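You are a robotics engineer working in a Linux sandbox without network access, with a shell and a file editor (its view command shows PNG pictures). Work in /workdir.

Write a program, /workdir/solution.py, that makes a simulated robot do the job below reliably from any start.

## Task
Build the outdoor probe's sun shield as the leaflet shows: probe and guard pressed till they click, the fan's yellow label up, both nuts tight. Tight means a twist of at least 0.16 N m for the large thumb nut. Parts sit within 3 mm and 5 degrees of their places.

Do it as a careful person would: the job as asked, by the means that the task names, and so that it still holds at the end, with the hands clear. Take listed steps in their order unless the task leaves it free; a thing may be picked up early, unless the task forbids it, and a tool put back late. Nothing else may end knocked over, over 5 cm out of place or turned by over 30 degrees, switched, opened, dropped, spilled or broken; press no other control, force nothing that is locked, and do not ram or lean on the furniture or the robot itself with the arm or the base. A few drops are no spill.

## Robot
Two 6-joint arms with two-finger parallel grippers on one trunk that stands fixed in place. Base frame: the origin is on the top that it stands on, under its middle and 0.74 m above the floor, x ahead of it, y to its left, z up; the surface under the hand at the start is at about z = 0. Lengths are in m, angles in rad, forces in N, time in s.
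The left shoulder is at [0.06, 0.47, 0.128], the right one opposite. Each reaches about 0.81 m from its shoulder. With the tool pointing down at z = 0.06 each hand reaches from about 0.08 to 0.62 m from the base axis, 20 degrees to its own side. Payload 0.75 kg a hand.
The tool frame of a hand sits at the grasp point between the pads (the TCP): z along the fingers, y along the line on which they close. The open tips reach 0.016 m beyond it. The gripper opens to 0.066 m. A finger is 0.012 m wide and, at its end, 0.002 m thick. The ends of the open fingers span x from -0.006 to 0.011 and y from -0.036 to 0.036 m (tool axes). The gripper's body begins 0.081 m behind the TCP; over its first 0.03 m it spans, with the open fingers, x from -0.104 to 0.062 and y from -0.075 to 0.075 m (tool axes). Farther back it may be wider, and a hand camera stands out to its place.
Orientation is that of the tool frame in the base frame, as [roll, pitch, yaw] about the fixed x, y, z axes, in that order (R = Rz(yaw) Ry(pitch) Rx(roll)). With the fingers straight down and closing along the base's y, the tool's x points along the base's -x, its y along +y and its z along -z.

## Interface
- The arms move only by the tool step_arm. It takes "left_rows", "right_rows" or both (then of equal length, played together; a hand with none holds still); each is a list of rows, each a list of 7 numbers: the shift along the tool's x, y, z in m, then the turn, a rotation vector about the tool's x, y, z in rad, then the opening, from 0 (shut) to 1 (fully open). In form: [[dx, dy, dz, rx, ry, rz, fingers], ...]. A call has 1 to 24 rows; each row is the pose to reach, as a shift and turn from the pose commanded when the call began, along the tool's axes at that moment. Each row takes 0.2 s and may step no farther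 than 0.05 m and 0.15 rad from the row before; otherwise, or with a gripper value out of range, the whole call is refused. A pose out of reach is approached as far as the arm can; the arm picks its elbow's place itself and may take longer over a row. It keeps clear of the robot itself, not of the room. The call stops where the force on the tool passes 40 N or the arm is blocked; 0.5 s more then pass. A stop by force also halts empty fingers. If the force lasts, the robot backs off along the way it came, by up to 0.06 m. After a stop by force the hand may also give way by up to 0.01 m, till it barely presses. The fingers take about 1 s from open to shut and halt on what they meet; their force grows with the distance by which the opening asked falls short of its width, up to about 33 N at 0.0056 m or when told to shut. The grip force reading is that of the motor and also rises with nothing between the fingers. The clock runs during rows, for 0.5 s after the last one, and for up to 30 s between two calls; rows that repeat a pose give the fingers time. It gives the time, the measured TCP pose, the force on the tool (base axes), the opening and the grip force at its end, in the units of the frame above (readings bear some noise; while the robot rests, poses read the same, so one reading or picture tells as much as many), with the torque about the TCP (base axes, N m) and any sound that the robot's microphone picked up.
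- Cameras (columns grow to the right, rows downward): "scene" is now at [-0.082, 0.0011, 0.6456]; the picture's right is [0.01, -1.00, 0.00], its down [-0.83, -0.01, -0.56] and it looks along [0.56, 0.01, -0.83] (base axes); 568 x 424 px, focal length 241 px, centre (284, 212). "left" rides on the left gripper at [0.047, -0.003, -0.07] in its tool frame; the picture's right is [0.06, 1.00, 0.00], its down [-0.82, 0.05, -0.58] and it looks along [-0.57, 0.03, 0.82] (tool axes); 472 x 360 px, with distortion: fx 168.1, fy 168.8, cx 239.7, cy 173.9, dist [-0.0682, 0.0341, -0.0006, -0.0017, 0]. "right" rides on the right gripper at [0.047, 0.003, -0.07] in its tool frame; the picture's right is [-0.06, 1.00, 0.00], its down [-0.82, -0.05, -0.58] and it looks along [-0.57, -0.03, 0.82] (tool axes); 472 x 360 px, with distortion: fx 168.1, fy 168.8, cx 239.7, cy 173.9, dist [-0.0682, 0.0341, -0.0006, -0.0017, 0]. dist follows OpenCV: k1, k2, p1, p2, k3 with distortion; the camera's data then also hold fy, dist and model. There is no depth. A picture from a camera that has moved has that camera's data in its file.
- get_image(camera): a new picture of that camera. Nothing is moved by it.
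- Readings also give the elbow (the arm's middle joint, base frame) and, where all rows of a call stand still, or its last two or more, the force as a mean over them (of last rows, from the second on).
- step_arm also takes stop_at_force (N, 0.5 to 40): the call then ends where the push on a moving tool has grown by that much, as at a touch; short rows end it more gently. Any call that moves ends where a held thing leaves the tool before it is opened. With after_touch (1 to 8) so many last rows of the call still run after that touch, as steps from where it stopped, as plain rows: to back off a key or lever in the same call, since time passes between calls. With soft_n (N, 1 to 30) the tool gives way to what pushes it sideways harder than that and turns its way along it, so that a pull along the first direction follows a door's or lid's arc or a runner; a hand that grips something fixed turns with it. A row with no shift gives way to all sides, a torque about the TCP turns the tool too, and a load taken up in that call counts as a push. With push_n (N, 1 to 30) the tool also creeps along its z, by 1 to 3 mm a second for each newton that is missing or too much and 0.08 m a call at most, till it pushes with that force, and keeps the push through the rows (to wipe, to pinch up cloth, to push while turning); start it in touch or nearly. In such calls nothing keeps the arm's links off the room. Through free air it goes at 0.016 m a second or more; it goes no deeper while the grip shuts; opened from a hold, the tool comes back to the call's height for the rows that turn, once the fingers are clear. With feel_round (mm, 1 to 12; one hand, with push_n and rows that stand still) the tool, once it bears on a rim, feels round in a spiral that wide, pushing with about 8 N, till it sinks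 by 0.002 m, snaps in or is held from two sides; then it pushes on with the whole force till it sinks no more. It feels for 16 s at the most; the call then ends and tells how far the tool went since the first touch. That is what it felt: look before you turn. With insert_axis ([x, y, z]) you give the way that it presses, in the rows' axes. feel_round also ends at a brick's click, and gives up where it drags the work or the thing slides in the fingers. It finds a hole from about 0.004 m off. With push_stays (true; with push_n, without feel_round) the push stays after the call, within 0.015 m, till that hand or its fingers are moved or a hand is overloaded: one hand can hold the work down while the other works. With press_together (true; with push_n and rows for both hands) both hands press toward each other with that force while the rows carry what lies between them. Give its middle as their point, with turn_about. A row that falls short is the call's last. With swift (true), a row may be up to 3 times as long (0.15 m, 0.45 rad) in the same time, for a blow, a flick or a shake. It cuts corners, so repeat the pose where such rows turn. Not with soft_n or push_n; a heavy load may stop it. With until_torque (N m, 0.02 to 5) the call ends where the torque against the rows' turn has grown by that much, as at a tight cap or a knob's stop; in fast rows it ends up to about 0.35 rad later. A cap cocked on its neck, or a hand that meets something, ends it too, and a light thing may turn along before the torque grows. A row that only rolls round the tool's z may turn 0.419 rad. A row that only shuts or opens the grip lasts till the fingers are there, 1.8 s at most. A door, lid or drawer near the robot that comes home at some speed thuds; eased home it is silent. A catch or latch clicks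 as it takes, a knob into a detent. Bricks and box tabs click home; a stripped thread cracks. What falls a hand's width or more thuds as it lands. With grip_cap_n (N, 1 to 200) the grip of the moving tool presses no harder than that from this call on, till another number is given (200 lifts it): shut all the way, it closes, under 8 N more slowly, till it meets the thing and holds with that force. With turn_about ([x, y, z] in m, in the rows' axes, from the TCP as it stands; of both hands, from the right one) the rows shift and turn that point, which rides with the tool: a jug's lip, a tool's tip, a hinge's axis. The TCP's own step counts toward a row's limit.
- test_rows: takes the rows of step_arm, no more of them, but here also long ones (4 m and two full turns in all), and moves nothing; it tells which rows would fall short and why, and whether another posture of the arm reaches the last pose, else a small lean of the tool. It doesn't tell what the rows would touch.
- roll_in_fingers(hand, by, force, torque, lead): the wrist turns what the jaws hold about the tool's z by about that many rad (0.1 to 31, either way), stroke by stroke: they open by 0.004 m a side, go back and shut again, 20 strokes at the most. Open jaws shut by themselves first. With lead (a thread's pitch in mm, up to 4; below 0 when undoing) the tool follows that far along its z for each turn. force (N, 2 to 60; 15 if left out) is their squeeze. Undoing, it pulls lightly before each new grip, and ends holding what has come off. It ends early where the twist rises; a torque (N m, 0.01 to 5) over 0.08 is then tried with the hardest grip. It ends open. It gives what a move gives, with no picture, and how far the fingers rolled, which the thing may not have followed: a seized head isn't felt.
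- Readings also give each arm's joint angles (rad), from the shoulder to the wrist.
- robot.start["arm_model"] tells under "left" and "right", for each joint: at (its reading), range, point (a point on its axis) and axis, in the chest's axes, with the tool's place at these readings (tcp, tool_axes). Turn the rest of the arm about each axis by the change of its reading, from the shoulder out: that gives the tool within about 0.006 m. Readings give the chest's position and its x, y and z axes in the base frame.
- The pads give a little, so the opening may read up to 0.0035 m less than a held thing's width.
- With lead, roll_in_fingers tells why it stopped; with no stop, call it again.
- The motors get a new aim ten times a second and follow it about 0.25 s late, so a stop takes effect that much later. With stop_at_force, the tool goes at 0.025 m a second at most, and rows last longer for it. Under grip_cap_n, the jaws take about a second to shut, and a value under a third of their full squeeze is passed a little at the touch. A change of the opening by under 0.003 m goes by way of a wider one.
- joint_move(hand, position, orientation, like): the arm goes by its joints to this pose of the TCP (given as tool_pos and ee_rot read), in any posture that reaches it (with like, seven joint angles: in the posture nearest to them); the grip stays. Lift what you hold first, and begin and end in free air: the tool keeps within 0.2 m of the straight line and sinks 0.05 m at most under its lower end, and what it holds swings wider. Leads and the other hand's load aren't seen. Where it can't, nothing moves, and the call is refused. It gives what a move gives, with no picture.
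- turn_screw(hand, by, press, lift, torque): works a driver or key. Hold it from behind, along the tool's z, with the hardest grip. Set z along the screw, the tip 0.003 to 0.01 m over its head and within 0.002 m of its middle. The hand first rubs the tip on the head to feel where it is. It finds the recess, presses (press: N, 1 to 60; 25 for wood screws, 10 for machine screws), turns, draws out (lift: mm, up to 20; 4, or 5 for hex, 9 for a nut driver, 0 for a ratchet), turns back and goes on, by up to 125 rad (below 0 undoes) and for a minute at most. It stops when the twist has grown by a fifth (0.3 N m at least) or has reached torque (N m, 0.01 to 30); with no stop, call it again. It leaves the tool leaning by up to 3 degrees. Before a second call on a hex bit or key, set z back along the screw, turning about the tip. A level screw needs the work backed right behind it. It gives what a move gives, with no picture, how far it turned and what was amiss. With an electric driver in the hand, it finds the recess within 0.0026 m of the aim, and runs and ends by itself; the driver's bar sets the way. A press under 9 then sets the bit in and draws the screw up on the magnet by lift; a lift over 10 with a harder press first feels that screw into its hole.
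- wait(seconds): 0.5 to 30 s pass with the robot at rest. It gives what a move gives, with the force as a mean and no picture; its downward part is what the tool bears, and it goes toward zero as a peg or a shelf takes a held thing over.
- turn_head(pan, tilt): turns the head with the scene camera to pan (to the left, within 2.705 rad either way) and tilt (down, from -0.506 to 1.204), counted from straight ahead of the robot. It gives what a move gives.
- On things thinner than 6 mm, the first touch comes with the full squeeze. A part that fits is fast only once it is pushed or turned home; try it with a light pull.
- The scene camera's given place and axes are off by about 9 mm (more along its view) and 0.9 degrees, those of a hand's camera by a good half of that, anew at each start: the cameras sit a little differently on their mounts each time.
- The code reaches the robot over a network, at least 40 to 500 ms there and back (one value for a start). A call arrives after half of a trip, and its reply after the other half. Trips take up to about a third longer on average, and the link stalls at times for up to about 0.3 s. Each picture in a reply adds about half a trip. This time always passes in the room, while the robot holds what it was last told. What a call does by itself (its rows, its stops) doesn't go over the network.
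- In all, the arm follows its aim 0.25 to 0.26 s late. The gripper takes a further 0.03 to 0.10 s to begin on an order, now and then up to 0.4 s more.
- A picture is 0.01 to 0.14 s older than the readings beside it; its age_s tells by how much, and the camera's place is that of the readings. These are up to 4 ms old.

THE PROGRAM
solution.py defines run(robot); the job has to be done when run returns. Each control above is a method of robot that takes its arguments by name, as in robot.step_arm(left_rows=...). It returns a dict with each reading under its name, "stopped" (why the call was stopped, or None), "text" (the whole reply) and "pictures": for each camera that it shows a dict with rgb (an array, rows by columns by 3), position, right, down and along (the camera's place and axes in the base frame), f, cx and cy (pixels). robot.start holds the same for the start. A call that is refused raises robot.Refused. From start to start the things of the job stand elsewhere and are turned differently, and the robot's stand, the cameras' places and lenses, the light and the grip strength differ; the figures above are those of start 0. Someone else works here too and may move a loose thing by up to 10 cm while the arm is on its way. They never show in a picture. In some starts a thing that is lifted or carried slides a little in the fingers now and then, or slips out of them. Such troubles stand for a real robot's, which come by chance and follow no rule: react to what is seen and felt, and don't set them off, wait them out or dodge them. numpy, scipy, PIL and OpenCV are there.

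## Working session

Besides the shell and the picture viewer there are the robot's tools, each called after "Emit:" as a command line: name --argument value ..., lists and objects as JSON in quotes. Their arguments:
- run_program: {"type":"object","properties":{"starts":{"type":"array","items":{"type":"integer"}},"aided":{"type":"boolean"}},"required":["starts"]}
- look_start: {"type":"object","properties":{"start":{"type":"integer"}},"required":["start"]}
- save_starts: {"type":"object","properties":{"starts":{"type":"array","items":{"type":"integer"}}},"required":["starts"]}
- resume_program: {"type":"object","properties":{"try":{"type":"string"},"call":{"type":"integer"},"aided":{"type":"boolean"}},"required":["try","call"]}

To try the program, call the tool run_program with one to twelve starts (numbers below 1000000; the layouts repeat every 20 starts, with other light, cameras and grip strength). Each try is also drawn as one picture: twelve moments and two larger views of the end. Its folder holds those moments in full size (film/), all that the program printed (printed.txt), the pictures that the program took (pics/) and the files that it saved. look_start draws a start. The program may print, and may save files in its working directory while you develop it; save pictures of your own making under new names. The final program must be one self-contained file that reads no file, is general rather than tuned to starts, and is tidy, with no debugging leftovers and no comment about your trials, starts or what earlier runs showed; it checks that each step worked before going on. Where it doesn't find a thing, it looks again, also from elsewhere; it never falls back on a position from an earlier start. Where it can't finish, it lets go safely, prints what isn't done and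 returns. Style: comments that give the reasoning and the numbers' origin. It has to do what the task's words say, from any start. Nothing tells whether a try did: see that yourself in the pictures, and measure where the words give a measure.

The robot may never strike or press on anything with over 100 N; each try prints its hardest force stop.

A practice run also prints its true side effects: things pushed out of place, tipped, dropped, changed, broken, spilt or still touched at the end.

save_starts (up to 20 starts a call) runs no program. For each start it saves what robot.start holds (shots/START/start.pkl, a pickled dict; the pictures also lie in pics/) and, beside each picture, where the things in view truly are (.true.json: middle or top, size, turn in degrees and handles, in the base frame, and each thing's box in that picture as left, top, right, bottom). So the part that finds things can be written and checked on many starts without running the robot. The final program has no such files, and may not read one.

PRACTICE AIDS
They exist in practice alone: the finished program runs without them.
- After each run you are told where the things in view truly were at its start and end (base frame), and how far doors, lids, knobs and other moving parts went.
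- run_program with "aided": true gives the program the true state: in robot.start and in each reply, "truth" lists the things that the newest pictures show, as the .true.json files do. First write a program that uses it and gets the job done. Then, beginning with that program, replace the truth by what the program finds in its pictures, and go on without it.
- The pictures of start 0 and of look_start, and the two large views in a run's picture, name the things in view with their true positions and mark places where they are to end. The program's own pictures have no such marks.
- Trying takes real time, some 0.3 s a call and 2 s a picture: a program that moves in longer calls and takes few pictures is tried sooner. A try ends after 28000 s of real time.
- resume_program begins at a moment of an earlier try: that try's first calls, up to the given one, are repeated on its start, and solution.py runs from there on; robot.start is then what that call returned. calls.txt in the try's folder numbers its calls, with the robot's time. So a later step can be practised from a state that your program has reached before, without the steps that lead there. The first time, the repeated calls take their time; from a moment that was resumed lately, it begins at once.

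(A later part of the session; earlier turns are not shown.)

View /workdir/v/a.png

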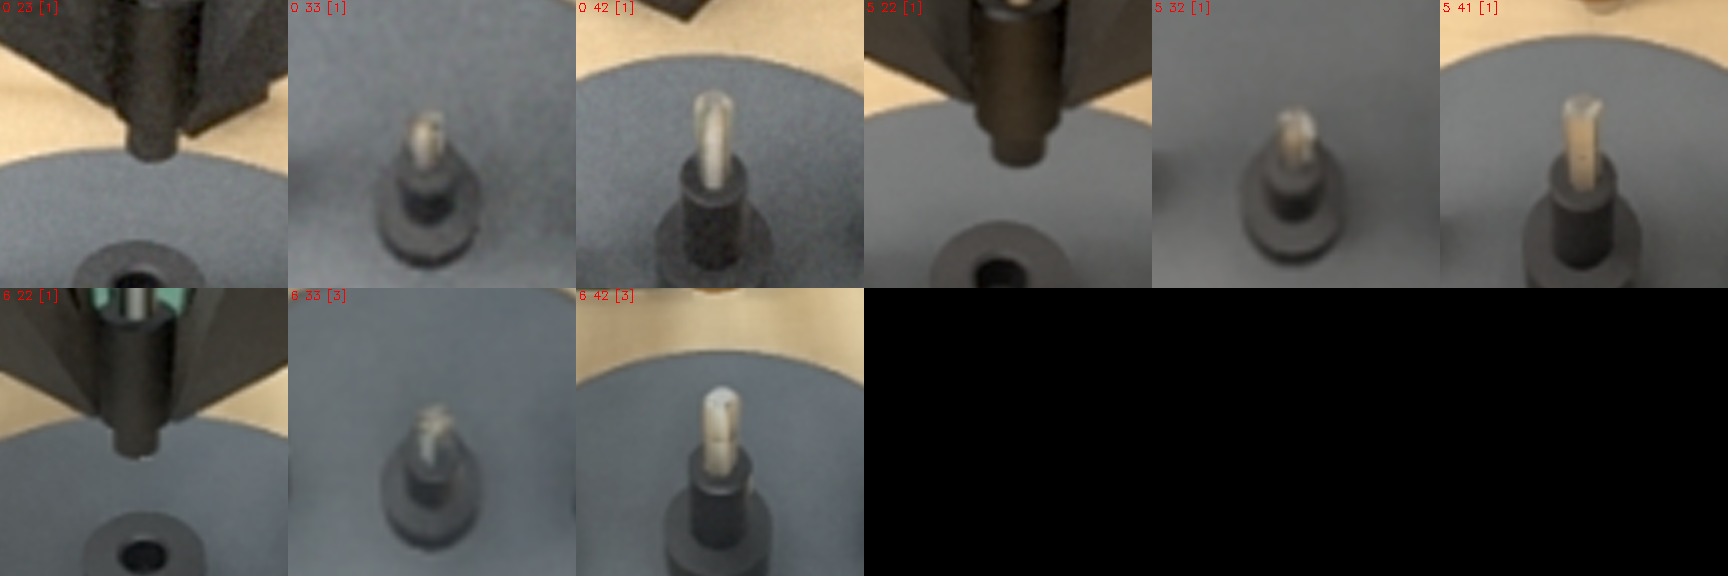

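```bash
cd /workdir; ls; wc -l src/*.py dev/*.py
```

```text
__pycache__
dev
pics
runs
shots
solution.py
src
start0
tools
v
  134 src/10_geometry.py
  258 src/20_vision.py
  162 src/30_shapes.py
  196 src/40_arm.py
  115 src/50_room.py
  127 src/70_handling.py
  111 src/80_building.py
   37 dev/base0.py
   68 dev/cal1.py
   31 dev/cal2.py
   43 dev/cal3.py
   29 dev/cal4.py
   48 dev/dims.py
   35 dev/fing.py
   19 dev/fr.py
   28 dev/kin.py
   11 dev/lg.py
   32 dev/lib.py
   25 dev/rec.py
    8 dev/t1.py
    9 dev/t2.py
   11 dev/t3.py
   13 dev/t4.py
   12 dev/t5.py
   31 dev/vis.py
   29 dev/x_aided.py
   75 dev/x_base.py
   46 dev/x_data.py
   15 dev/x_fine.py
   47 dev/x_grasp.py
   22 dev/x_ins.py
   28 dev/x_util.py
 1855 total
```

```bash
cd /workdir; cat src/10_geometry.py src/20_vision.py
```

```text
import re

import cv2
import numpy as np
from scipy import ndimage
from scipy.optimize import least_squares
from scipy.spatial.transform import Rotation

MM = 1e-3
DEG = np.pi / 180
UP = np.array([0.0, 0.0, 1.0])


class Setback(Exception):
    """A step did not work; the caller may try it again or give up."""


# ----------------------------------------------------------------------------
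# Poses (4 x 4 matrices) and the arms' kinematics
# ----------------------------------------------------------------------------

def rot_x(a):
    c, s = np.cos(a), np.sin(a)
    return np.array([[1, 0, 0], [0, c, -s], [0, s, c]])


def rot_y(a):
    c, s = np.cos(a), np.sin(a)
    return np.array([[c, 0, s], [0, 1, 0], [-s, 0, c]])


def rot_z(a):
    c, s = np.cos(a), np.sin(a)
    return np.array([[c, -s, 0], [s, c, 0], [0, 0, 1]])


def rot_exp(vector):
    return cv2.Rodrigues(np.asarray(vector, float))[0]


def rot_log(matrix):
    return Rotation.from_matrix(matrix).as_rotvec()


def pose(position=(0, 0, 0), rotation=None):
    T = np.eye(4)
    T[:3, 3] = position
    if rotation is not None:
        T[:3, :3] = rotation
    return T


def inverse(T):
    return pose(-T[:3, :3].T @ T[:3, 3], T[:3, :3].T)


def apply(T, points):
    return np.asarray(points, float) @ T[:3, :3].T + T[:3, 3]


def twist(six):
    """The pose made of a shift and a rotation vector."""
    return pose(six[:3], rot_exp(six[3:6]))


def shifted(T, by):
    return pose(T[:3, 3] + by, T[:3, :3])


def upright(x, y, z, yaw=0.0):
    return pose((x, y, z), rot_z(yaw))


def yaw_of(T):
    return np.arctan2(T[1, 0], T[0, 0])


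def tilt_of(T):
    return np.arccos(np.clip(T[2, 2], -1, 1))


def wrap(angle, period=2 * np.pi):
    return (angle + period / 2) % period - period / 2


def length(v):
    return np.linalg.norm(v, axis=-1)


def unit(v):
    return v / (length(v)[..., None] + 1e-12)


def hand_rotation(heading, lean=0.0):
    """Fingers down, the camera looking toward `heading`; `lean` swings the tips that way."""
    return rot_z(heading) @ rot_y(-lean) @ np.diag([-1.0, 1.0, -1.0])


# Link lengths and joint ranges as robot.start["arm_model"] gives them.
SHOULDER = {"left": np.array([0.06, 0.47, 0.1278]), "right": np.array([0.06, -0.47, 0.1278])}
UPPER_ARM = np.array([0.0596, 0.0, 0.3])
FOREARM, HAND = 0.3, 0.1998
# The upper arm is not let lean back (second joint): a wall may stand right behind the shoulder.
JOINT_MIN = np.array([-3.05, -0.38, 0.04, -3.05, -1.83, -3.05])
JOINT_MAX = np.array([3.05, 1.22, 3.10, 3.05, 2.19, 3.05])
LINK_TO_TOOL = np.array([[0.0, 0, 1], [0, 1, 0], [-1, 0, 0]])
FULL_STRETCH = length(UPPER_ARM) + FOREARM


def forward(q):
    """Tool pose, seen from the shoulder, for six joint angles."""
    upper = rot_z(q[0]) @ rot_y(q[1])
    fore = upper @ rot_y(q[2] - np.pi / 2)
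    hand = fore @ rot_x(q[3]) @ rot_y(q[4]) @ rot_x(q[5])
    return pose(upper @ UPPER_ARM + fore[:, 0] * FOREARM + hand[:, 0] * HAND, hand @ LINK_TO_TOOL)


def wrist_of(T):
    return T[:3, 3] - T[:3, 2] * HAND


def backward(T):
    """Joint angles (elbow up) for a tool pose seen from the shoulder; stretched if too far."""
    wrist, upper = wrist_of(T), length(UPPER_ARM)
    span = np.clip(length(wrist), 0.05, FULL_STRETCH - 1e-6)
    rise = np.arctan2(wrist[2], length(wrist[:2]))
    at_shoulder = np.arccos((upper**2 + span**2 - FOREARM**2) / (2 * upper * span))
    at_wrist = np.arccos((FOREARM**2 + span**2 - upper**2) / (2 * FOREARM * span))
    waist = np.arctan2(wrist[1], wrist[0])
    shoulder = np.arctan2(UPPER_ARM[2], UPPER_ARM[0]) - rise - at_shoulder
    dip = at_wrist - rise
    M = (rot_z(waist) @ rot_y(dip)).T @ T[:3, :3] @ LINK_TO_TOOL.T
    return np.array([waist, shoulder, dip + np.pi / 2 - shoulder, np.arctan2(M[1, 0], -M[2, 0]),
                     np.arccos(np.clip(M[0, 0], -1, 1)), np.arctan2(M[0, 1], M[0, 2])])


# ----------------------------------------------------------------------------
# Pictures, and fitting outlines to their edges
# ----------------------------------------------------------------------------

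class Unknown:
    """A few numbers to be fitted, with what is expected of them beforehand."""

    def __init__(self, spread, mean=None):
        self.spread = np.array(spread, float)
        self.mean = np.zeros(len(self.spread)) if mean is None else np.array(mean, float)
        self.value = self.mean.copy()


class Body:
    """A pose to be fitted: a guess, a shift along the parent's axes and a turn in place."""

    def __init__(self, guess, spread):
        self.guess, self.change = guess, Unknown(spread)

    @property
    def pose(self):
        change = self.change.value
        return pose(self.guess[:3, 3] + change[:3], rot_exp(change[3:]) @ self.guess[:3, :3])


class View:
    """One picture with its lens; `place` gives its camera's pose from the `unknowns`."""

    def __init__(self, picture, place, unknowns):
        self.rgb = np.asarray(picture["rgb"], np.float32)
        self.focal = np.array([picture["f"], picture.get("fy", picture["f"])])
        # The given centre counts from the picture's corner, indices from a pixel's middle.
        self.centre = np.array([picture["cx"], picture["cy"]]) - 0.5
        self.distortion = np.array(picture.get("dist", np.zeros(5)), float)
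        self.place, self.unknowns = place, unknowns
        self.hidden = np.zeros(self.rgb.shape[:2], bool)

    def pixels(self, seen):
        """Pixels of points given in the camera's axes."""
        flat = seen[..., :2] / np.maximum(seen[..., 2:], 2 * MM)
        x, y = np.clip(flat[..., 0], -4, 4), np.clip(flat[..., 1], -4, 4)
        k1, k2, p1, p2 = self.distortion[:4]
        r2 = x * x + y * y
        gain = 1 + k1 * r2 + k2 * r2 * r2
        bent = np.stack([x * gain + 2 * p1 * x * y + p2 * (r2 + 2 * x * x),
                         y * gain + p1 * (r2 + 2 * y * y) + 2 * p2 * x * y], -1)
        return bent * self.focal + self.centre

    def project(self, points):
        return self.pixels(apply(inverse(self.place()), points))

    def on_level(self, pixels, height):
        """Where the rays through these pixels meet a level plane."""
        lens = np.array([[self.focal[0], 0, self.centre[0]], [0, self.focal[1], self.centre[1]], [0, 0, 1]])
        flat = cv2.undistortPoints(np.array(pixels, float).reshape(-1, 1, 2), lens, self.distortion)[:, 0]
        camera = self.place()
        rays = np.c_[flat, np.ones(len(flat))] @ camera[:3, :3].T
        return camera[:3, 3] + rays * (height - camera[2, 3]) / np.minimum(rays[:, 2:], -0.01)

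    def shows(self, pixels, border=3):
        rows, columns = self.hidden.shape
        u, v = np.round(pixels[..., 0]), np.round(pixels[..., 1])
        inside = (u >= border) & (u < columns - border) & (v >= border) & (v < rows - border)
        return inside & ~self.hidden[np.clip(v, 0, rows - 1).astype(int), np.clip(u, 0, columns - 1).astype(int)]


def sample(image, pixels):
    """The image's values between its pixels."""
    at = [pixels[..., 1], pixels[..., 0]]
    if image.ndim == 2:
        return ndimage.map_coordinates(image, at, order=1, mode="nearest")
    return np.stack([sample(image[..., k], pixels) for k in range(image.shape[2])], -1)


# How an edge changes from outside to inside, as weights on red, green and blue. White stands
# out from both wood and green board in blue; bare metal mirrors the room, so any change counts.
LIGHTER = (0.0, 0.35, 0.65)
DARKER = (-0.45, -0.45, -0.1)
DULLER = (0.0, -0.35, -0.65)
BRONZE = (0.3, -0.5, -0.6)
YELLOW = (0.5, 0.5, -0.3)
ANY = (0.0, 0.0, 0.0)


def outline(points, along, outward, contrast):
    """Edge points as rows: place, direction of the edge, outward direction, contrast."""
    return np.hstack([np.broadcast_to(np.asarray(part, float), np.shape(points))
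                      for part in (points, along, outward, contrast)])


def circle(radius, height, count, contrast, centre=(0.0, 0.0)):
    angles = (np.arange(count) + 0.5) * 2 * np.pi / count
    outward = np.stack([np.cos(angles), np.sin(angles), 0 * angles], 1)
    return outline(outward * radius + (*centre, height), np.cross(UP, outward), outward, contrast)


def segment(start, end, outward, count, contrast):
    start, end = np.array(start, float), np.array(end, float)
    share = (np.arange(count)[:, None] + 0.5) / count
    return outline(start + (end - start) * share, unit(end - start), outward, contrast)


def facing(edges, eye, rise=0.0):
    """How squarely the wall at each edge point faces the eye; `rise` tips the wall upward."""
    normal = edges[:, 6:9] * np.cos(rise) + UP * np.sin(rise)
    return (unit(eye - edges[:, :3]) * normal).sum(1)


def flanks(radius, bottom, top, eye, count, contrast, centre=(0.0, 0.0)):
    """The two straight sides of an upright cylinder as seen from the eye."""
    toward = eye[:2] - centre
    half = np.arccos(min(1.0, radius / (length(toward) + 1e-9)))
    sides = []
    for angle in np.arctan2(toward[1], toward[0]) + np.array([half, -half]):
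        outward = np.array([np.cos(angle), np.sin(angle), 0])
        foot = outward * radius + (*centre, 0)
        sides.append(segment(foot + UP * bottom, foot + UP * top, outward, count, contrast))
    return np.vstack(sides)[:2 * count if half > 0.7 else 0]


def clear_of(edges, eye, radius, bottom, top, centre=(0.0, 0.0)):
    """The edge points that an upright cylinder does not hide from the eye."""
    start, ray = edges[:, :3], eye - edges[:, :3]
    climb = np.where(abs(ray[:, 2]) < 1e-9, 1e-9, ray[:, 2])
    ends = np.sort(np.clip(np.stack([bottom - start[:, 2], top - start[:, 2]]) / climb, 0, 1), 0)
    offset = start[:, :2] - centre
    nearest = np.clip(-(offset * ray[:, :2]).sum(1) / ((ray[:, :2] ** 2).sum(1) + 1e-12), *ends)
    return edges[(ends[1] <= ends[0]) | (length(offset + ray[:, :2] * nearest[:, None]) > radius)]


def edge_pixels(view, relative, edges):
    """Pixels and outward normals of edge points on a thing at `relative` to the camera."""
    def at(points):
        return view.pixels(apply(relative, points))
    pixels = at(edges[:, :3])
    along = unit(at(edges[:, :3] + 1e-4 * edges[:, 3:6]) - pixels)
    normals = np.stack([along[:, 1], -along[:, 0]], 1)
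    side = ((at(edges[:, :3] + 1e-4 * edges[:, 6:9]) - pixels) * normals).sum(1)
    return pixels, normals * np.where(side < 0, -1, 1)[:, None]


def contrast_of(change, weights):
    """How strongly a change of colour from outside to inside is the expected one."""
    return np.where(weights.any(-1), (change * weights).sum(-1), length(change) / np.sqrt(3))


class Sighting:
    """An outline in one view. `relative` gives the thing's pose in the camera's axes."""

    FAINTEST = 4.0  # grey levels per pixel: about twice what the grain alone gives

    def __init__(self, view, shape, relative, unknowns, masked=True):
        self.view, self.shape, self.relative, self.unknowns = view, shape, relative, unknowns
        self.masked = masked
        self.expected = 0
        self.points = self.found = self.normals = self.weights = None

    def match(self, reach):
        """Look for the picture's edge within `reach` pixels of each point of the outline."""
        relative = self.relative()
        edges = self.shape(inverse(relative)[:3, 3])
        edges = edges[apply(relative, edges[:, :3])[:, 2] > 0.02]
        pixels, normals = edge_pixels(self.view, relative, edges)
        if self.masked:
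            shown = self.view.shows(pixels)
        else:
            shown = np.all((pixels > 3) & (pixels < np.array(self.view.hidden.shape[::-1]) - 4), 1)
        edges, pixels, normals = edges[shown], pixels[shown], normals[shown]
        steps = np.arange(-reach - 2.5, reach + 2.51, 0.5)
        profile = sample(self.view.rgb, pixels[:, None] + normals[:, None] * steps[:, None])
        slope = contrast_of(-2 * np.gradient(profile, axis=1), edges[:, None, 9:])
        best = np.argmax(slope * np.exp(-0.5 * (steps / reach) ** 2) * (abs(steps) <= reach), 1)
        offset, peak = steps[best], slope[np.arange(len(best)), best]
        for _ in range(4):  # the edge lies at the centre of weight of the slope round its peak
            mass = np.maximum(slope - 0.3 * peak[:, None], 0) * np.clip(2.2 - abs(steps - offset[:, None]), 0, 1)
            offset = (mass * steps).sum(1) / (mass.sum(1) + 1e-9)
        good = peak > self.FAINTEST
        self.expected = len(edges)
        self.points, self.normals = edges[good, :3], normals[good]
        self.found = (pixels + normals * offset[:, None])[good]
        self.weights = np.minimum(peak[good] / (4 * self.FAINTEST), 1)

    def misfit(self, nudge=0.0):
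        seen = apply(self.relative(), self.points) + nudge
        return ((self.view.pixels(seen) - self.found) * self.normals).sum(1)

    def agreeing(self, within=0.8):
        """How many points of the outline lie on an edge of the picture."""
        return int((abs(self.misfit()) < within).sum())

    def slopes(self, unknown):
        """How the misfit changes with each number of an unknown, in units of its spread."""
        relative, misfit = self.relative(), self.misfit()
        by_place = np.stack([self.misfit(1e-5 * axis) - misfit for axis in np.eye(3)], 1) / 1e-5
        columns = []
        for k, spread in enumerate(unknown.spread):
            unknown.value[k] += 0.01 * spread
            columns.append((apply(self.relative() - relative, self.points) * by_place).sum(1) / 0.01)
            unknown.value[k] -= 0.01 * spread
        return np.stack(columns, 1)


def sight(view, shape, body):
    """A sighting of a thing that stands in the room."""
    return Sighting(view, shape, lambda: inverse(view.place()) @ body.pose, view.unknowns + [body.change])


def fit(sightings, unknowns, reaches=(3, 2, 1.5, 1.5)):
    """Move the unknowns till the outlines lie on the edges; gives the share that then do."""
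    ends = np.cumsum([0] + [len(u.spread) for u in unknowns])
    slots = {u: np.arange(a, b) for u, a, b in zip(unknowns, ends, ends[1:])}
    for reach in reaches:
        blocks = []
        for sighting in sightings:
            sighting.match(reach)
            free = [u for u in sighting.unknowns if u in slots]
            if free and len(sighting.points):
                blocks.append((np.concatenate([slots[u] for u in free]), sighting.misfit(), sighting.weights,
                               np.hstack([sighting.slopes(u) for u in free])))
        surprise = np.concatenate([(u.value - u.mean) / u.spread for u in unknowns])
        step = np.zeros(ends[-1])
        for tolerance in (reach / 2, reach / 3, reach / 5):  # reweighted, so stray edges drop out
            normal, pull = np.eye(ends[-1]), surprise.copy()
            for slot, misfit, weights, slopes in blocks:
                # Neighbouring points err together, so each is trusted to half a pixel only.
                trust = weights / 0.5**2 / (1 + ((misfit + slopes @ step[slot]) / tolerance) ** 2)
                normal[np.ix_(slot, slot)] += slopes.T @ (slopes * trust[:, None])
                pull[slot] += slopes.T @ (trust * misfit)
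            step = -np.linalg.solve(normal, pull)
        for u in unknowns:
            u.value += step[slots[u]] * u.spread
    return sum(s.agreeing() for s in sightings) / max(1, sum(s.expected for s in sightings))


def edge_score(view, relative, edges, shifts, gap=1.2, masked=True):
    """For each shift of a thing (camera's axes): how much of its outline shows as an edge, 0 to 1."""
    pixels, normals = edge_pixels(view, relative, edges)
    pixels = view.pixels(apply(relative, edges[:, :3]) + shifts[:, None])
    along = np.stack([-normals[:, 1], normals[:, 0]], 1)
    across = contrast_of(sample(view.rgb, pixels - gap * normals) - sample(view.rgb, pixels + gap * normals),
                         edges[:, 9:])
    # An edge that merely crosses the outline changes along it too, and is discounted by that.
    astray = length(sample(view.rgb, pixels - gap * along) - sample(view.rgb, pixels + gap * along)) / np.sqrt(3)
    shown = view.shows(pixels) if masked else np.ones(pixels.shape[:2], bool)
    score = np.maximum(across - astray, 0) / (abs(across) + 12)
    return (score * shown).sum(1) / np.maximum(shown.sum(1), 0.5 * len(edges) + 1)


def grid(*axes):
    """All combinations of the given values, as rows."""
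    return np.stack(np.meshgrid(*axes, indexing="ij"), -1).reshape(-1, len(axes)).astype(float)


def span(half, step):
    count = int(round(half / step))
    return np.arange(-count, count + 1) * step
```

```bash
cd /workdir; cat src/30_shapes.py src/40_arm.py
```

```text
# ----------------------------------------------------------------------------
# The parts' outlines as an eye sees them. Sizes are measured from close pictures;
# each part's axes begin in the middle of its underside, x along its rod holes.
# ----------------------------------------------------------------------------

RODS = ((38 * MM, 0.0), (-38 * MM, 0.0))
ROD_TOP, SOCKET_TOP, COLLAR_TOP = 146 * MM, 25 * MM, 35 * MM


def drum(eye, radius, bottom, top, contrast, lid=None, count=24):
    """An upright cylinder; with `lid`, also the near edge of its top, of that contrast."""
    low, high = circle(radius, bottom, count, contrast), circle(radius, top, count, contrast)
    near = facing(high, eye) > 0.1
    edges = [low[near], high[facing(high, eye) < -0.05],
             flanks(radius, bottom + MM, top - MM, eye, int((top - bottom) / (2.5 * MM)), contrast)]
    if lid is not None:
        edges.append(circle(radius, top, count, lid)[near])
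    return np.vstack(edges)


def square(half, height, count, contrast):
    side = segment((half, -0.85 * half, height), (half, 0.85 * half, height), (1, 0, 0), count, contrast)
    return np.vstack([moved(side, upright(0, 0, 0, k * np.pi / 2)) for k in range(4)])


def moved(edges, T):
    return outline(apply(T, edges[:, :3]), edges[:, 3:6] @ T[:3, :3].T, edges[:, 6:9] @ T[:3, :3].T, edges[:, 9:])


def short_spacer_shape(eye):
    return np.vstack([drum(eye, 6.4 * MM, 0, 16 * MM, DARKER), circle(3.3 * MM, 16 * MM, 12, DARKER)])


def long_spacer_shape(eye):
    return np.vstack([drum(eye, 6.4 * MM, 0, 38 * MM, ANY, lid=LIGHTER), circle(3.2 * MM, 38 * MM, 16, DARKER)])


def probe_shape(eye):
    plug = clear_of(drum(eye, 3.6 * MM, 0, 6 * MM, DARKER), eye, 6.5 * MM, 6 * MM, 24 * MM)
    body = clear_of(drum(eye, 5.8 * MM, 6 * MM, 24.3 * MM, DARKER), eye, 3.5 * MM, 25 * MM, 43 * MM)
    return np.vstack([plug, body, flanks(2.75 * MM, 31 * MM, 41 * MM, eye, 4, ANY)])


def guard_shape(eye):
    body = clear_of(drum(eye, 6.3 * MM, 0, 21 * MM, BRONZE), eye, 6 * MM, 21.5 * MM, 30 * MM)
    cap = circle(4.8 * MM, 24.5 * MM, 16, BRONZE)
    return np.vstack([body, cap[facing(cap, eye) < 0]])


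def nut_shape(eye):
    return np.vstack([drum(eye, 12.1 * MM, 4 * MM, 14 * MM, ANY, lid=ANY, count=36),
                      circle(3.3 * MM, 14 * MM, 12, DARKER)])


def fan_shape(eye):
    low, high = square(20 * MM, 0, 8, DARKER), square(20 * MM, 20 * MM, 8, DARKER)
    return np.vstack([low[facing(low, eye) > 0.05], high[facing(high, eye) < 0], circle(9.5 * MM, 20 * MM, 20, YELLOW)])


def plate_shape(eye, bore=0.0):
    """What the white plates share: the rim, the rod holes if near enough to show, and a bore."""
    rim = circle(60 * MM, 6.4 * MM, 60, LIGHTER)
    edges = [rim[facing(rim, eye, 55 * DEG) > 0.08]]  # the slope above hides the far side from low eyes
    if bore:
        edges.append(circle(bore, 14 * MM, 30, DULLER))
    if length(eye) ** 2 < 0.45 * eye[2]:
        edges += [circle(3.7 * MM, 14 * MM, 10, DULLER, rod) for rod in RODS]
    return np.vstack(edges)


def ring_shape(eye):
    return plate_shape(eye, 25 * MM)


def deck_shape(eye):
    bore = circle(16.5 * MM, 14 * MM, 24, DULLER)
    at_frame = bore[:, :2] + (eye - bore[:, :3])[:, :2] * 10 * MM / max(eye[2] - 14 * MM, MM)
    return np.vstack([clear_of(plate_shape(eye), eye, 28 * MM, 14 * MM, 24 * MM), bore[abs(at_frame).max(1) < 20 * MM]])


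def roof_shape(eye):
    return clear_of(plate_shape(eye), eye, 10 * MM, 14 * MM, 28 * MM)


def rods_shape(eye, bottom):
    return np.vstack([flanks(2.7 * MM, bottom, ROD_TOP - 2 * MM, eye, int((ROD_TOP - bottom) / (3 * MM)), ANY, rod)
                      for rod in RODS])


def foot_shape(eye):
    edges = np.vstack([drum(eye, 65 * MM, 0, 11.2 * MM, DARKER, count=80),
                       drum(eye, 10.4 * MM, 12 * MM, SOCKET_TOP, DARKER), circle(4.4 * MM, SOCKET_TOP, 10, DARKER)]
                      + [circle(6.6 * MM, COLLAR_TOP, 12, LIGHTER, rod) for rod in RODS])
    for rod in RODS:
        edges = clear_of(edges, eye, 4.2 * MM, 0, ROD_TOP, rod)
    return np.vstack([edges, rods_shape(eye, COLLAR_TOP + 8 * MM)])


def fingers_shape(opening):
    """In the tool's axes: the far inner edge, the near outer edge and the end of each finger."""
    edges = np.vstack([segment(np.multiply(start, MM), np.multiply(end, MM), outward, count, DARKER)
                       for start, end, outward, count in (((-2, 0.2, 13.5), (-21, 5.5, -38.6), (-0.7, -0.7, 0), 24),
                                                          ((9, 2.3, 14.5), (15.2, 16, -16.4), (0.7, 0.7, 0), 24),
                                                          ((0, 0, 15.9), (8, 0, 15.9), (0, -0.7, 0.7), 5))])
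    edges[:, 1] += opening / 2
    return np.vstack([edges, edges * ([1, -1, 1] * 3 + [1, 1, 1])])


class Kind:
    """A sort of part (sizes in mm, angles in degrees).

    The fingers go round one of `grips`, across `width`, leaning by one of `leans` (best first).
    `square_on` is the step between the headings that the shape allows them, and `period` the
    least turn after which the part looks the same; 0 stands for any.
    """

    def __init__(self, name, shape, radius, height, width, grips, leans, square_on=0, period=0):
        self.name, self.shape = name, shape
        self.radius, self.height, self.width = radius * MM, height * MM, width * MM
        self.grips, self.leans = np.array(grips) * MM, np.array(leans) * DEG
        self.square_on, self.period = square_on * DEG, period * DEG


# A slender part is held aslant: then a rod passes beside the hand's body, and the camera sees the
# part's lower end. The fan is held high, so that the fingertips stay above the deck's frame.
ASLANT, STEEP = (30, 36, 42), (0, 10, 20)
SHORT = Kind("short spacer", short_spacer_shape, 6.5, 16, 13, [(0, 0, 9.5)], ASLANT)
LONG = Kind("long spacer", long_spacer_shape, 6.5, 38, 13, [(0, 0, 18)], ASLANT)
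PROBE = Kind("probe", probe_shape, 6, 43, 12, [(0, 0, 16)], ASLANT)
GUARD = Kind("probe guard", guard_shape, 6.5, 25, 13, [(0, 0, 13)], ASLANT)
NUT = Kind("thumb nut", nut_shape, 12.5, 14, 25, [(0, 0, 9)], STEEP)
FAN = Kind("fan", fan_shape, 28, 20, 40, [(0, 0, 14.5)], STEEP, 90, 90)
RING = Kind("louvre ring", ring_shape, 60, 14, 35, [(0, 42.5, 4), (0, -42.5, 4)], (0,), 180, 180)
DECK = Kind("fan deck", deck_shape, 60, 24, 47, [(0, 0, 18.5)], (0, 10), 180, 180)
ROOF = Kind("roof", roof_shape, 60, 28, 18, [(0, 0, 20.5)], (20, 10, 30, 40), 0, 180)
FOOT = Kind("foot", foot_shape, 65, 12, 0, [], (), 0, 180)
PLATES = (RING, DECK, ROOF)


class Part:
    def __init__(self, kind, place):
        self.kind, self.pose = kind, place

    @property
    def position(self):
        return self.pose[:3, 3]

    def hull(self):
        """Points on the part that the hands must keep clear of."""
        kind = self.kind
        if kind in PLATES:
            hoops = [(60, 3), (60, 6.5), (49, 14), (37, 14), (25, 14)] + {DECK: [(28, 24)], ROOF: [(9, 28)]}.get(kind, [])
            hoops = np.array(hoops) * MM
        else:
            hoops = [(kind.radius, height) for height in np.arange(kind.height, 0, -6 * MM)]
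        return apply(self.pose, np.vstack([hoop(radius, height) for radius, height in hoops]))


def hoop(radius, height, centre=(0.0, 0.0)):
    return circle(radius, height, 6 + int(radius / MM * 0.8), ANY, centre)[:, :3]


# ----------------------------------------------------------------------------
# An arm: its errors, its moves and its camera
# ----------------------------------------------------------------------------

MOUNT = {"left": twist((0.0473, -0.0028, -0.0700, -0.4898, -0.4617, 1.4594)),
         "right": twist((0.0472, 0.0028, -0.0699, -0.4691, -0.4980, 1.5745))}
WIDEST = 66 * MM
STIFFNESS = np.array([150, 265, 200, 80, 90, 10])  # N m per rad, from the joints' lag under load
ROW_SHIFT, ROW_TURN, CALL_ROWS = 0.04, 0.14, 24  # just inside what step_arm accepts
PINCH = np.array([3.8, 0.0, 14.0]) * MM  # in the tool's axes, between the very tips: they touch first


def between(a, b, share):
    """The pose that lies this share of the way from a to b."""
    turn = rot_exp(share * rot_log(b[:3, :3] @ a[:3, :3].T))
    return pose(a[:3, 3] + share * (b[:3, 3] - a[:3, 3]), turn @ a[:3, :3])


def apart(a, b):
    """The distance and the angle between two poses."""
    return length(a[:3, 3] - b[:3, 3]), length(rot_log(a[:3, :3].T @ b[:3, :3]))


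def pinching(point, heading, lean, pinch=PINCH):
    """The tool's pose that has the fingertips round this point."""
    turn = hand_rotation(heading, lean)
    return pose(point - turn @ pinch, turn)


def finger_boxes(opening):
    """The fingers as boxes (low and high corner, tool axes); they thicken from the tips up."""
    boxes, half, levels = [], opening / 2 / MM, (16, 12, 8, 2, -5, -13, -22, -34, -81)
    for high, low in zip(levels, levels[1:]):
        back, front, thick = (np.interp(low, (-50, -18, 16), size)
                              for size in ((-27, -13.5, -1.3), (27, 15.5, 8.7), (25, 16.7, 2)))
        inner = half + 0.1 * (16 - high)
        boxes += [((back, inner, low), (front, half + thick, high)), ((back, -half - thick, low), (front, -inner, high))]
    return np.array(boxes) * MM


# The rest of the hand: wrist, rail, camera, and the bracket opposite the camera.
BODY_BOXES = np.array([((-31, -40, -200), (31, 40, -81)), ((-18, -75, -108), (18, 75, -81)),
                       ((25, -10, -97), (62, 10, -76)), ((-60, -13, -140), (-30, 13, -90)),
                       ((-108, -22, -145), (-60, 22, -100))]) * MM


class Arm:
    """Takes and gives true poses of the tool; what the motors read and are told stays inside."""

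    def __init__(self, robot, side):
        self.robot, self.side = robot, side
        # The joints' zeros (the wrist's by some degrees) and the shoulder's pose are not known.
        self.errors = Unknown([0.015, 0.01, 0.012, 0.05, 0.035, 0.06] + [6 * MM] * 3 + [0.006] * 3)
        self.mount = Body(MOUNT[side], [6 * MM] * 3 + [0.01] * 3)
        self.fingers = WIDEST
        self.load = self.hold = None  # the part in the hand, and its pose in the tool's axes
        self.heard = ""
        self.note(robot.start)
        self.aim_at_reading()

    def note(self, reply):
        self.reply = reply
        turn = Rotation.from_euler("xyz", reply[self.side + "_ee_rot"]).as_matrix()
        self.joints = backward(pose(reply[self.side + "_tool_pos"] - SHOULDER[self.side], turn))
        self.opening = reply[self.side + "_opening"]
        self.force = np.array(reply.get(self.side + "_mean force", reply[self.side + "_ft_force"]))
        self.heard += reply["text"]

    def aim_at_reading(self):
        self.told, self.goal, self.trim = forward(self.joints), self.pose, np.zeros(3)

    @property
    def base(self):
        return shifted(twist(self.errors.value[6:]), SHOULDER[self.side])

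    def pose_at(self, joints):
        return self.base @ forward(joints + self.errors.value[:6])

    @property
    def pose(self):
        return self.pose_at(self.joints)

    def joints_for(self, T):
        return backward(inverse(self.base) @ T) - self.errors.value[:6]

    def bearing(self, point):
        """The direction in which a point lies from the shoulder."""
        return np.arctan2(*(point[:2] - SHOULDER[self.side][:2])[::-1])

    def spare_reach(self, T):
        return FULL_STRETCH - length(wrist_of(inverse(self.base) @ T))

    def reaches(self, T, spare=8 * MM):
        joints = self.joints_for(T)
        return self.spare_reach(T) > spare and np.all((joints > JOINT_MIN) & (joints < JOINT_MAX))

    def raised(self, T, height):
        """This pose with the fingertips at least so high, drawn in as far as the reach demands."""
        T = shifted(T, UP * max(0.0, height - apply(T, PINCH)[2]))
        while self.spare_reach(T) < 6 * MM:
            T = shifted(T, rot_z(self.bearing(wrist_of(T))) @ (-3 * MM, 0, 0))
        return T

    def line(self, start, goal, step):
        """Poses along a straight line, at most `step` apart."""
        far, turn = apart(start, goal)
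        count = int(np.ceil(max(far / step, turn / ROW_TURN) - 1e-3))
        return [between(start, goal, (k + 1) / count) for k in range(count)]

    def sweep(self, start, goal):
        """Poses that take each joint evenly to the goal, so that none meets its limit."""
        start, end = self.joints_for(start), self.joints_for(goal)
        poses = [forward(q) for q in np.linspace(start, end, 9)]
        rows = 8 * max(np.max(np.divide(apart(a, b), (ROW_SHIFT, ROW_TURN))) for a, b in zip(poses, poses[1:]))
        shares = np.cumsum([0.3, 0.7] + [1.0] * int(rows - 0.6) + [0.6, 0.25])  # eased at both ends
        return [self.pose_at(start + (end - start) * share) for share in shares / shares[-1]]

    def play(self, poses, rest=2, **options):
        """Go through these poses and rest for some rows. Gives whether nothing stopped the arm."""
        self.goal = poses[-1] if poses else self.goal
        aims = [forward(self.joints_for(shifted(T, self.trim))) for T in poses + [self.goal] * rest]
        aims = [T for a, b in zip([self.told] + aims, aims) for T in self.line(a, b, 1.2 * ROW_SHIFT) or [b]]
        for first in range(0, len(aims), CALL_ROWS):
            steps = [inverse(self.told) @ T for T in aims[first:first + CALL_ROWS]]
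            rows = [np.r_[T[:3, 3], rot_log(T[:3, :3]), self.fingers / WIDEST].tolist() for T in steps]
            self.note(self.robot.step_arm(**{self.side + "_rows": rows}, **options))
            if self.reply["stopped"]:
                self.aim_at_reading()
                return False
            self.told = aims[first + len(steps) - 1]
        return True

    def slide(self, goal, step=0.02, **options):
        return self.play(self.line(self.goal, goal, step), **options)

    def rise(self, by, step=0.01):
        return self.slide(shifted(self.goal, UP * by), step)

    def grip(self, opening, **options):
        self.fingers = min(opening, WIDEST)
        self.play([], **options)

    def miss(self, goal, point=PINCH):
        """By how much a point that rides with the tool is off from where `goal` would have it."""
        return apply(self.pose, point) - apply(goal, point)

    def sink_to(self, goal, point=PINCH, within=0.8 * MM, steer=0.75):
        """Come straight down on the goal. Gives whether the hand got there.

        Friction leaves the tool off its aim by an amount that stays much the same while it sinks,
        so ever shorter steps, each making up for the last one's error, end within half a millimetre.
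        """
        stalled = 0.0
        for _ in range(9):
            self.trim -= self.miss(self.goal, point) * (steer, steer, 1)
            height = self.miss(goal, point)[2]
            if height < within:
                return True
            short = 0.3 * height if height > 7 * MM else 0.0
            if not self.slide(shifted(goal, UP * short), max(height / 4, 1.5 * MM)):
                return False
            gained = height - self.miss(goal, point)[2]
            stalled = stalled + height - short if gained < 0.25 * (height - short) else 0.0
            if stalled > 5 * MM:
                break
        return False

    def press(self, newtons, point=PINCH):
        """Bear straight down from where the hand is; with 0 newtons, just let the joints go slack.

        An aim straight below would push as hard outward as down, so each joint is wound up by
        its own share of the force.
        """
        height = apply(self.pose, point)[2]
        levers = np.array([apply(self.pose_at(self.joints + 1e-5 * axis), point)[2] - height for axis in np.eye(6)]) / 1e-5
        start, self.trim = shifted(self.goal, self.trim), np.zeros(3)
        self.play(self.line(start, self.pose_at(self.joints - newtons * levers / STIFFNESS), 4 * MM))

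    def look(self):
        """A picture from the hand's camera, placed by the present reading."""
        return self.view_of(self.robot.get_image(camera=self.side)["pictures"][self.side])

    def view_of(self, picture):
        joints, rounding = self.joints, Unknown([0.15 * MM] * 3 + [0.001] * 3)
        view = View(picture, lambda: self.pose_at(joints) @ twist(rounding.value) @ self.mount.pose,
                    [self.errors, self.mount.change, rounding])
        view.opening = self.opening
        hidden = np.zeros(view.hidden.shape, np.uint8)
        for box in finger_boxes(self.opening):
            seen = apply(inverse(self.mount.pose), grid(*np.linspace(*box, 4).T))
            corners = np.clip(view.pixels(seen[seen[:, 2] > 8 * MM]), -2000, 2000)
            cv2.fillConvexPoly(hidden, cv2.convexHull(corners.round().astype(np.int32)), 1)
        view.hidden = cv2.dilate(hidden, np.ones((3, 3))) > 0
        return view
```

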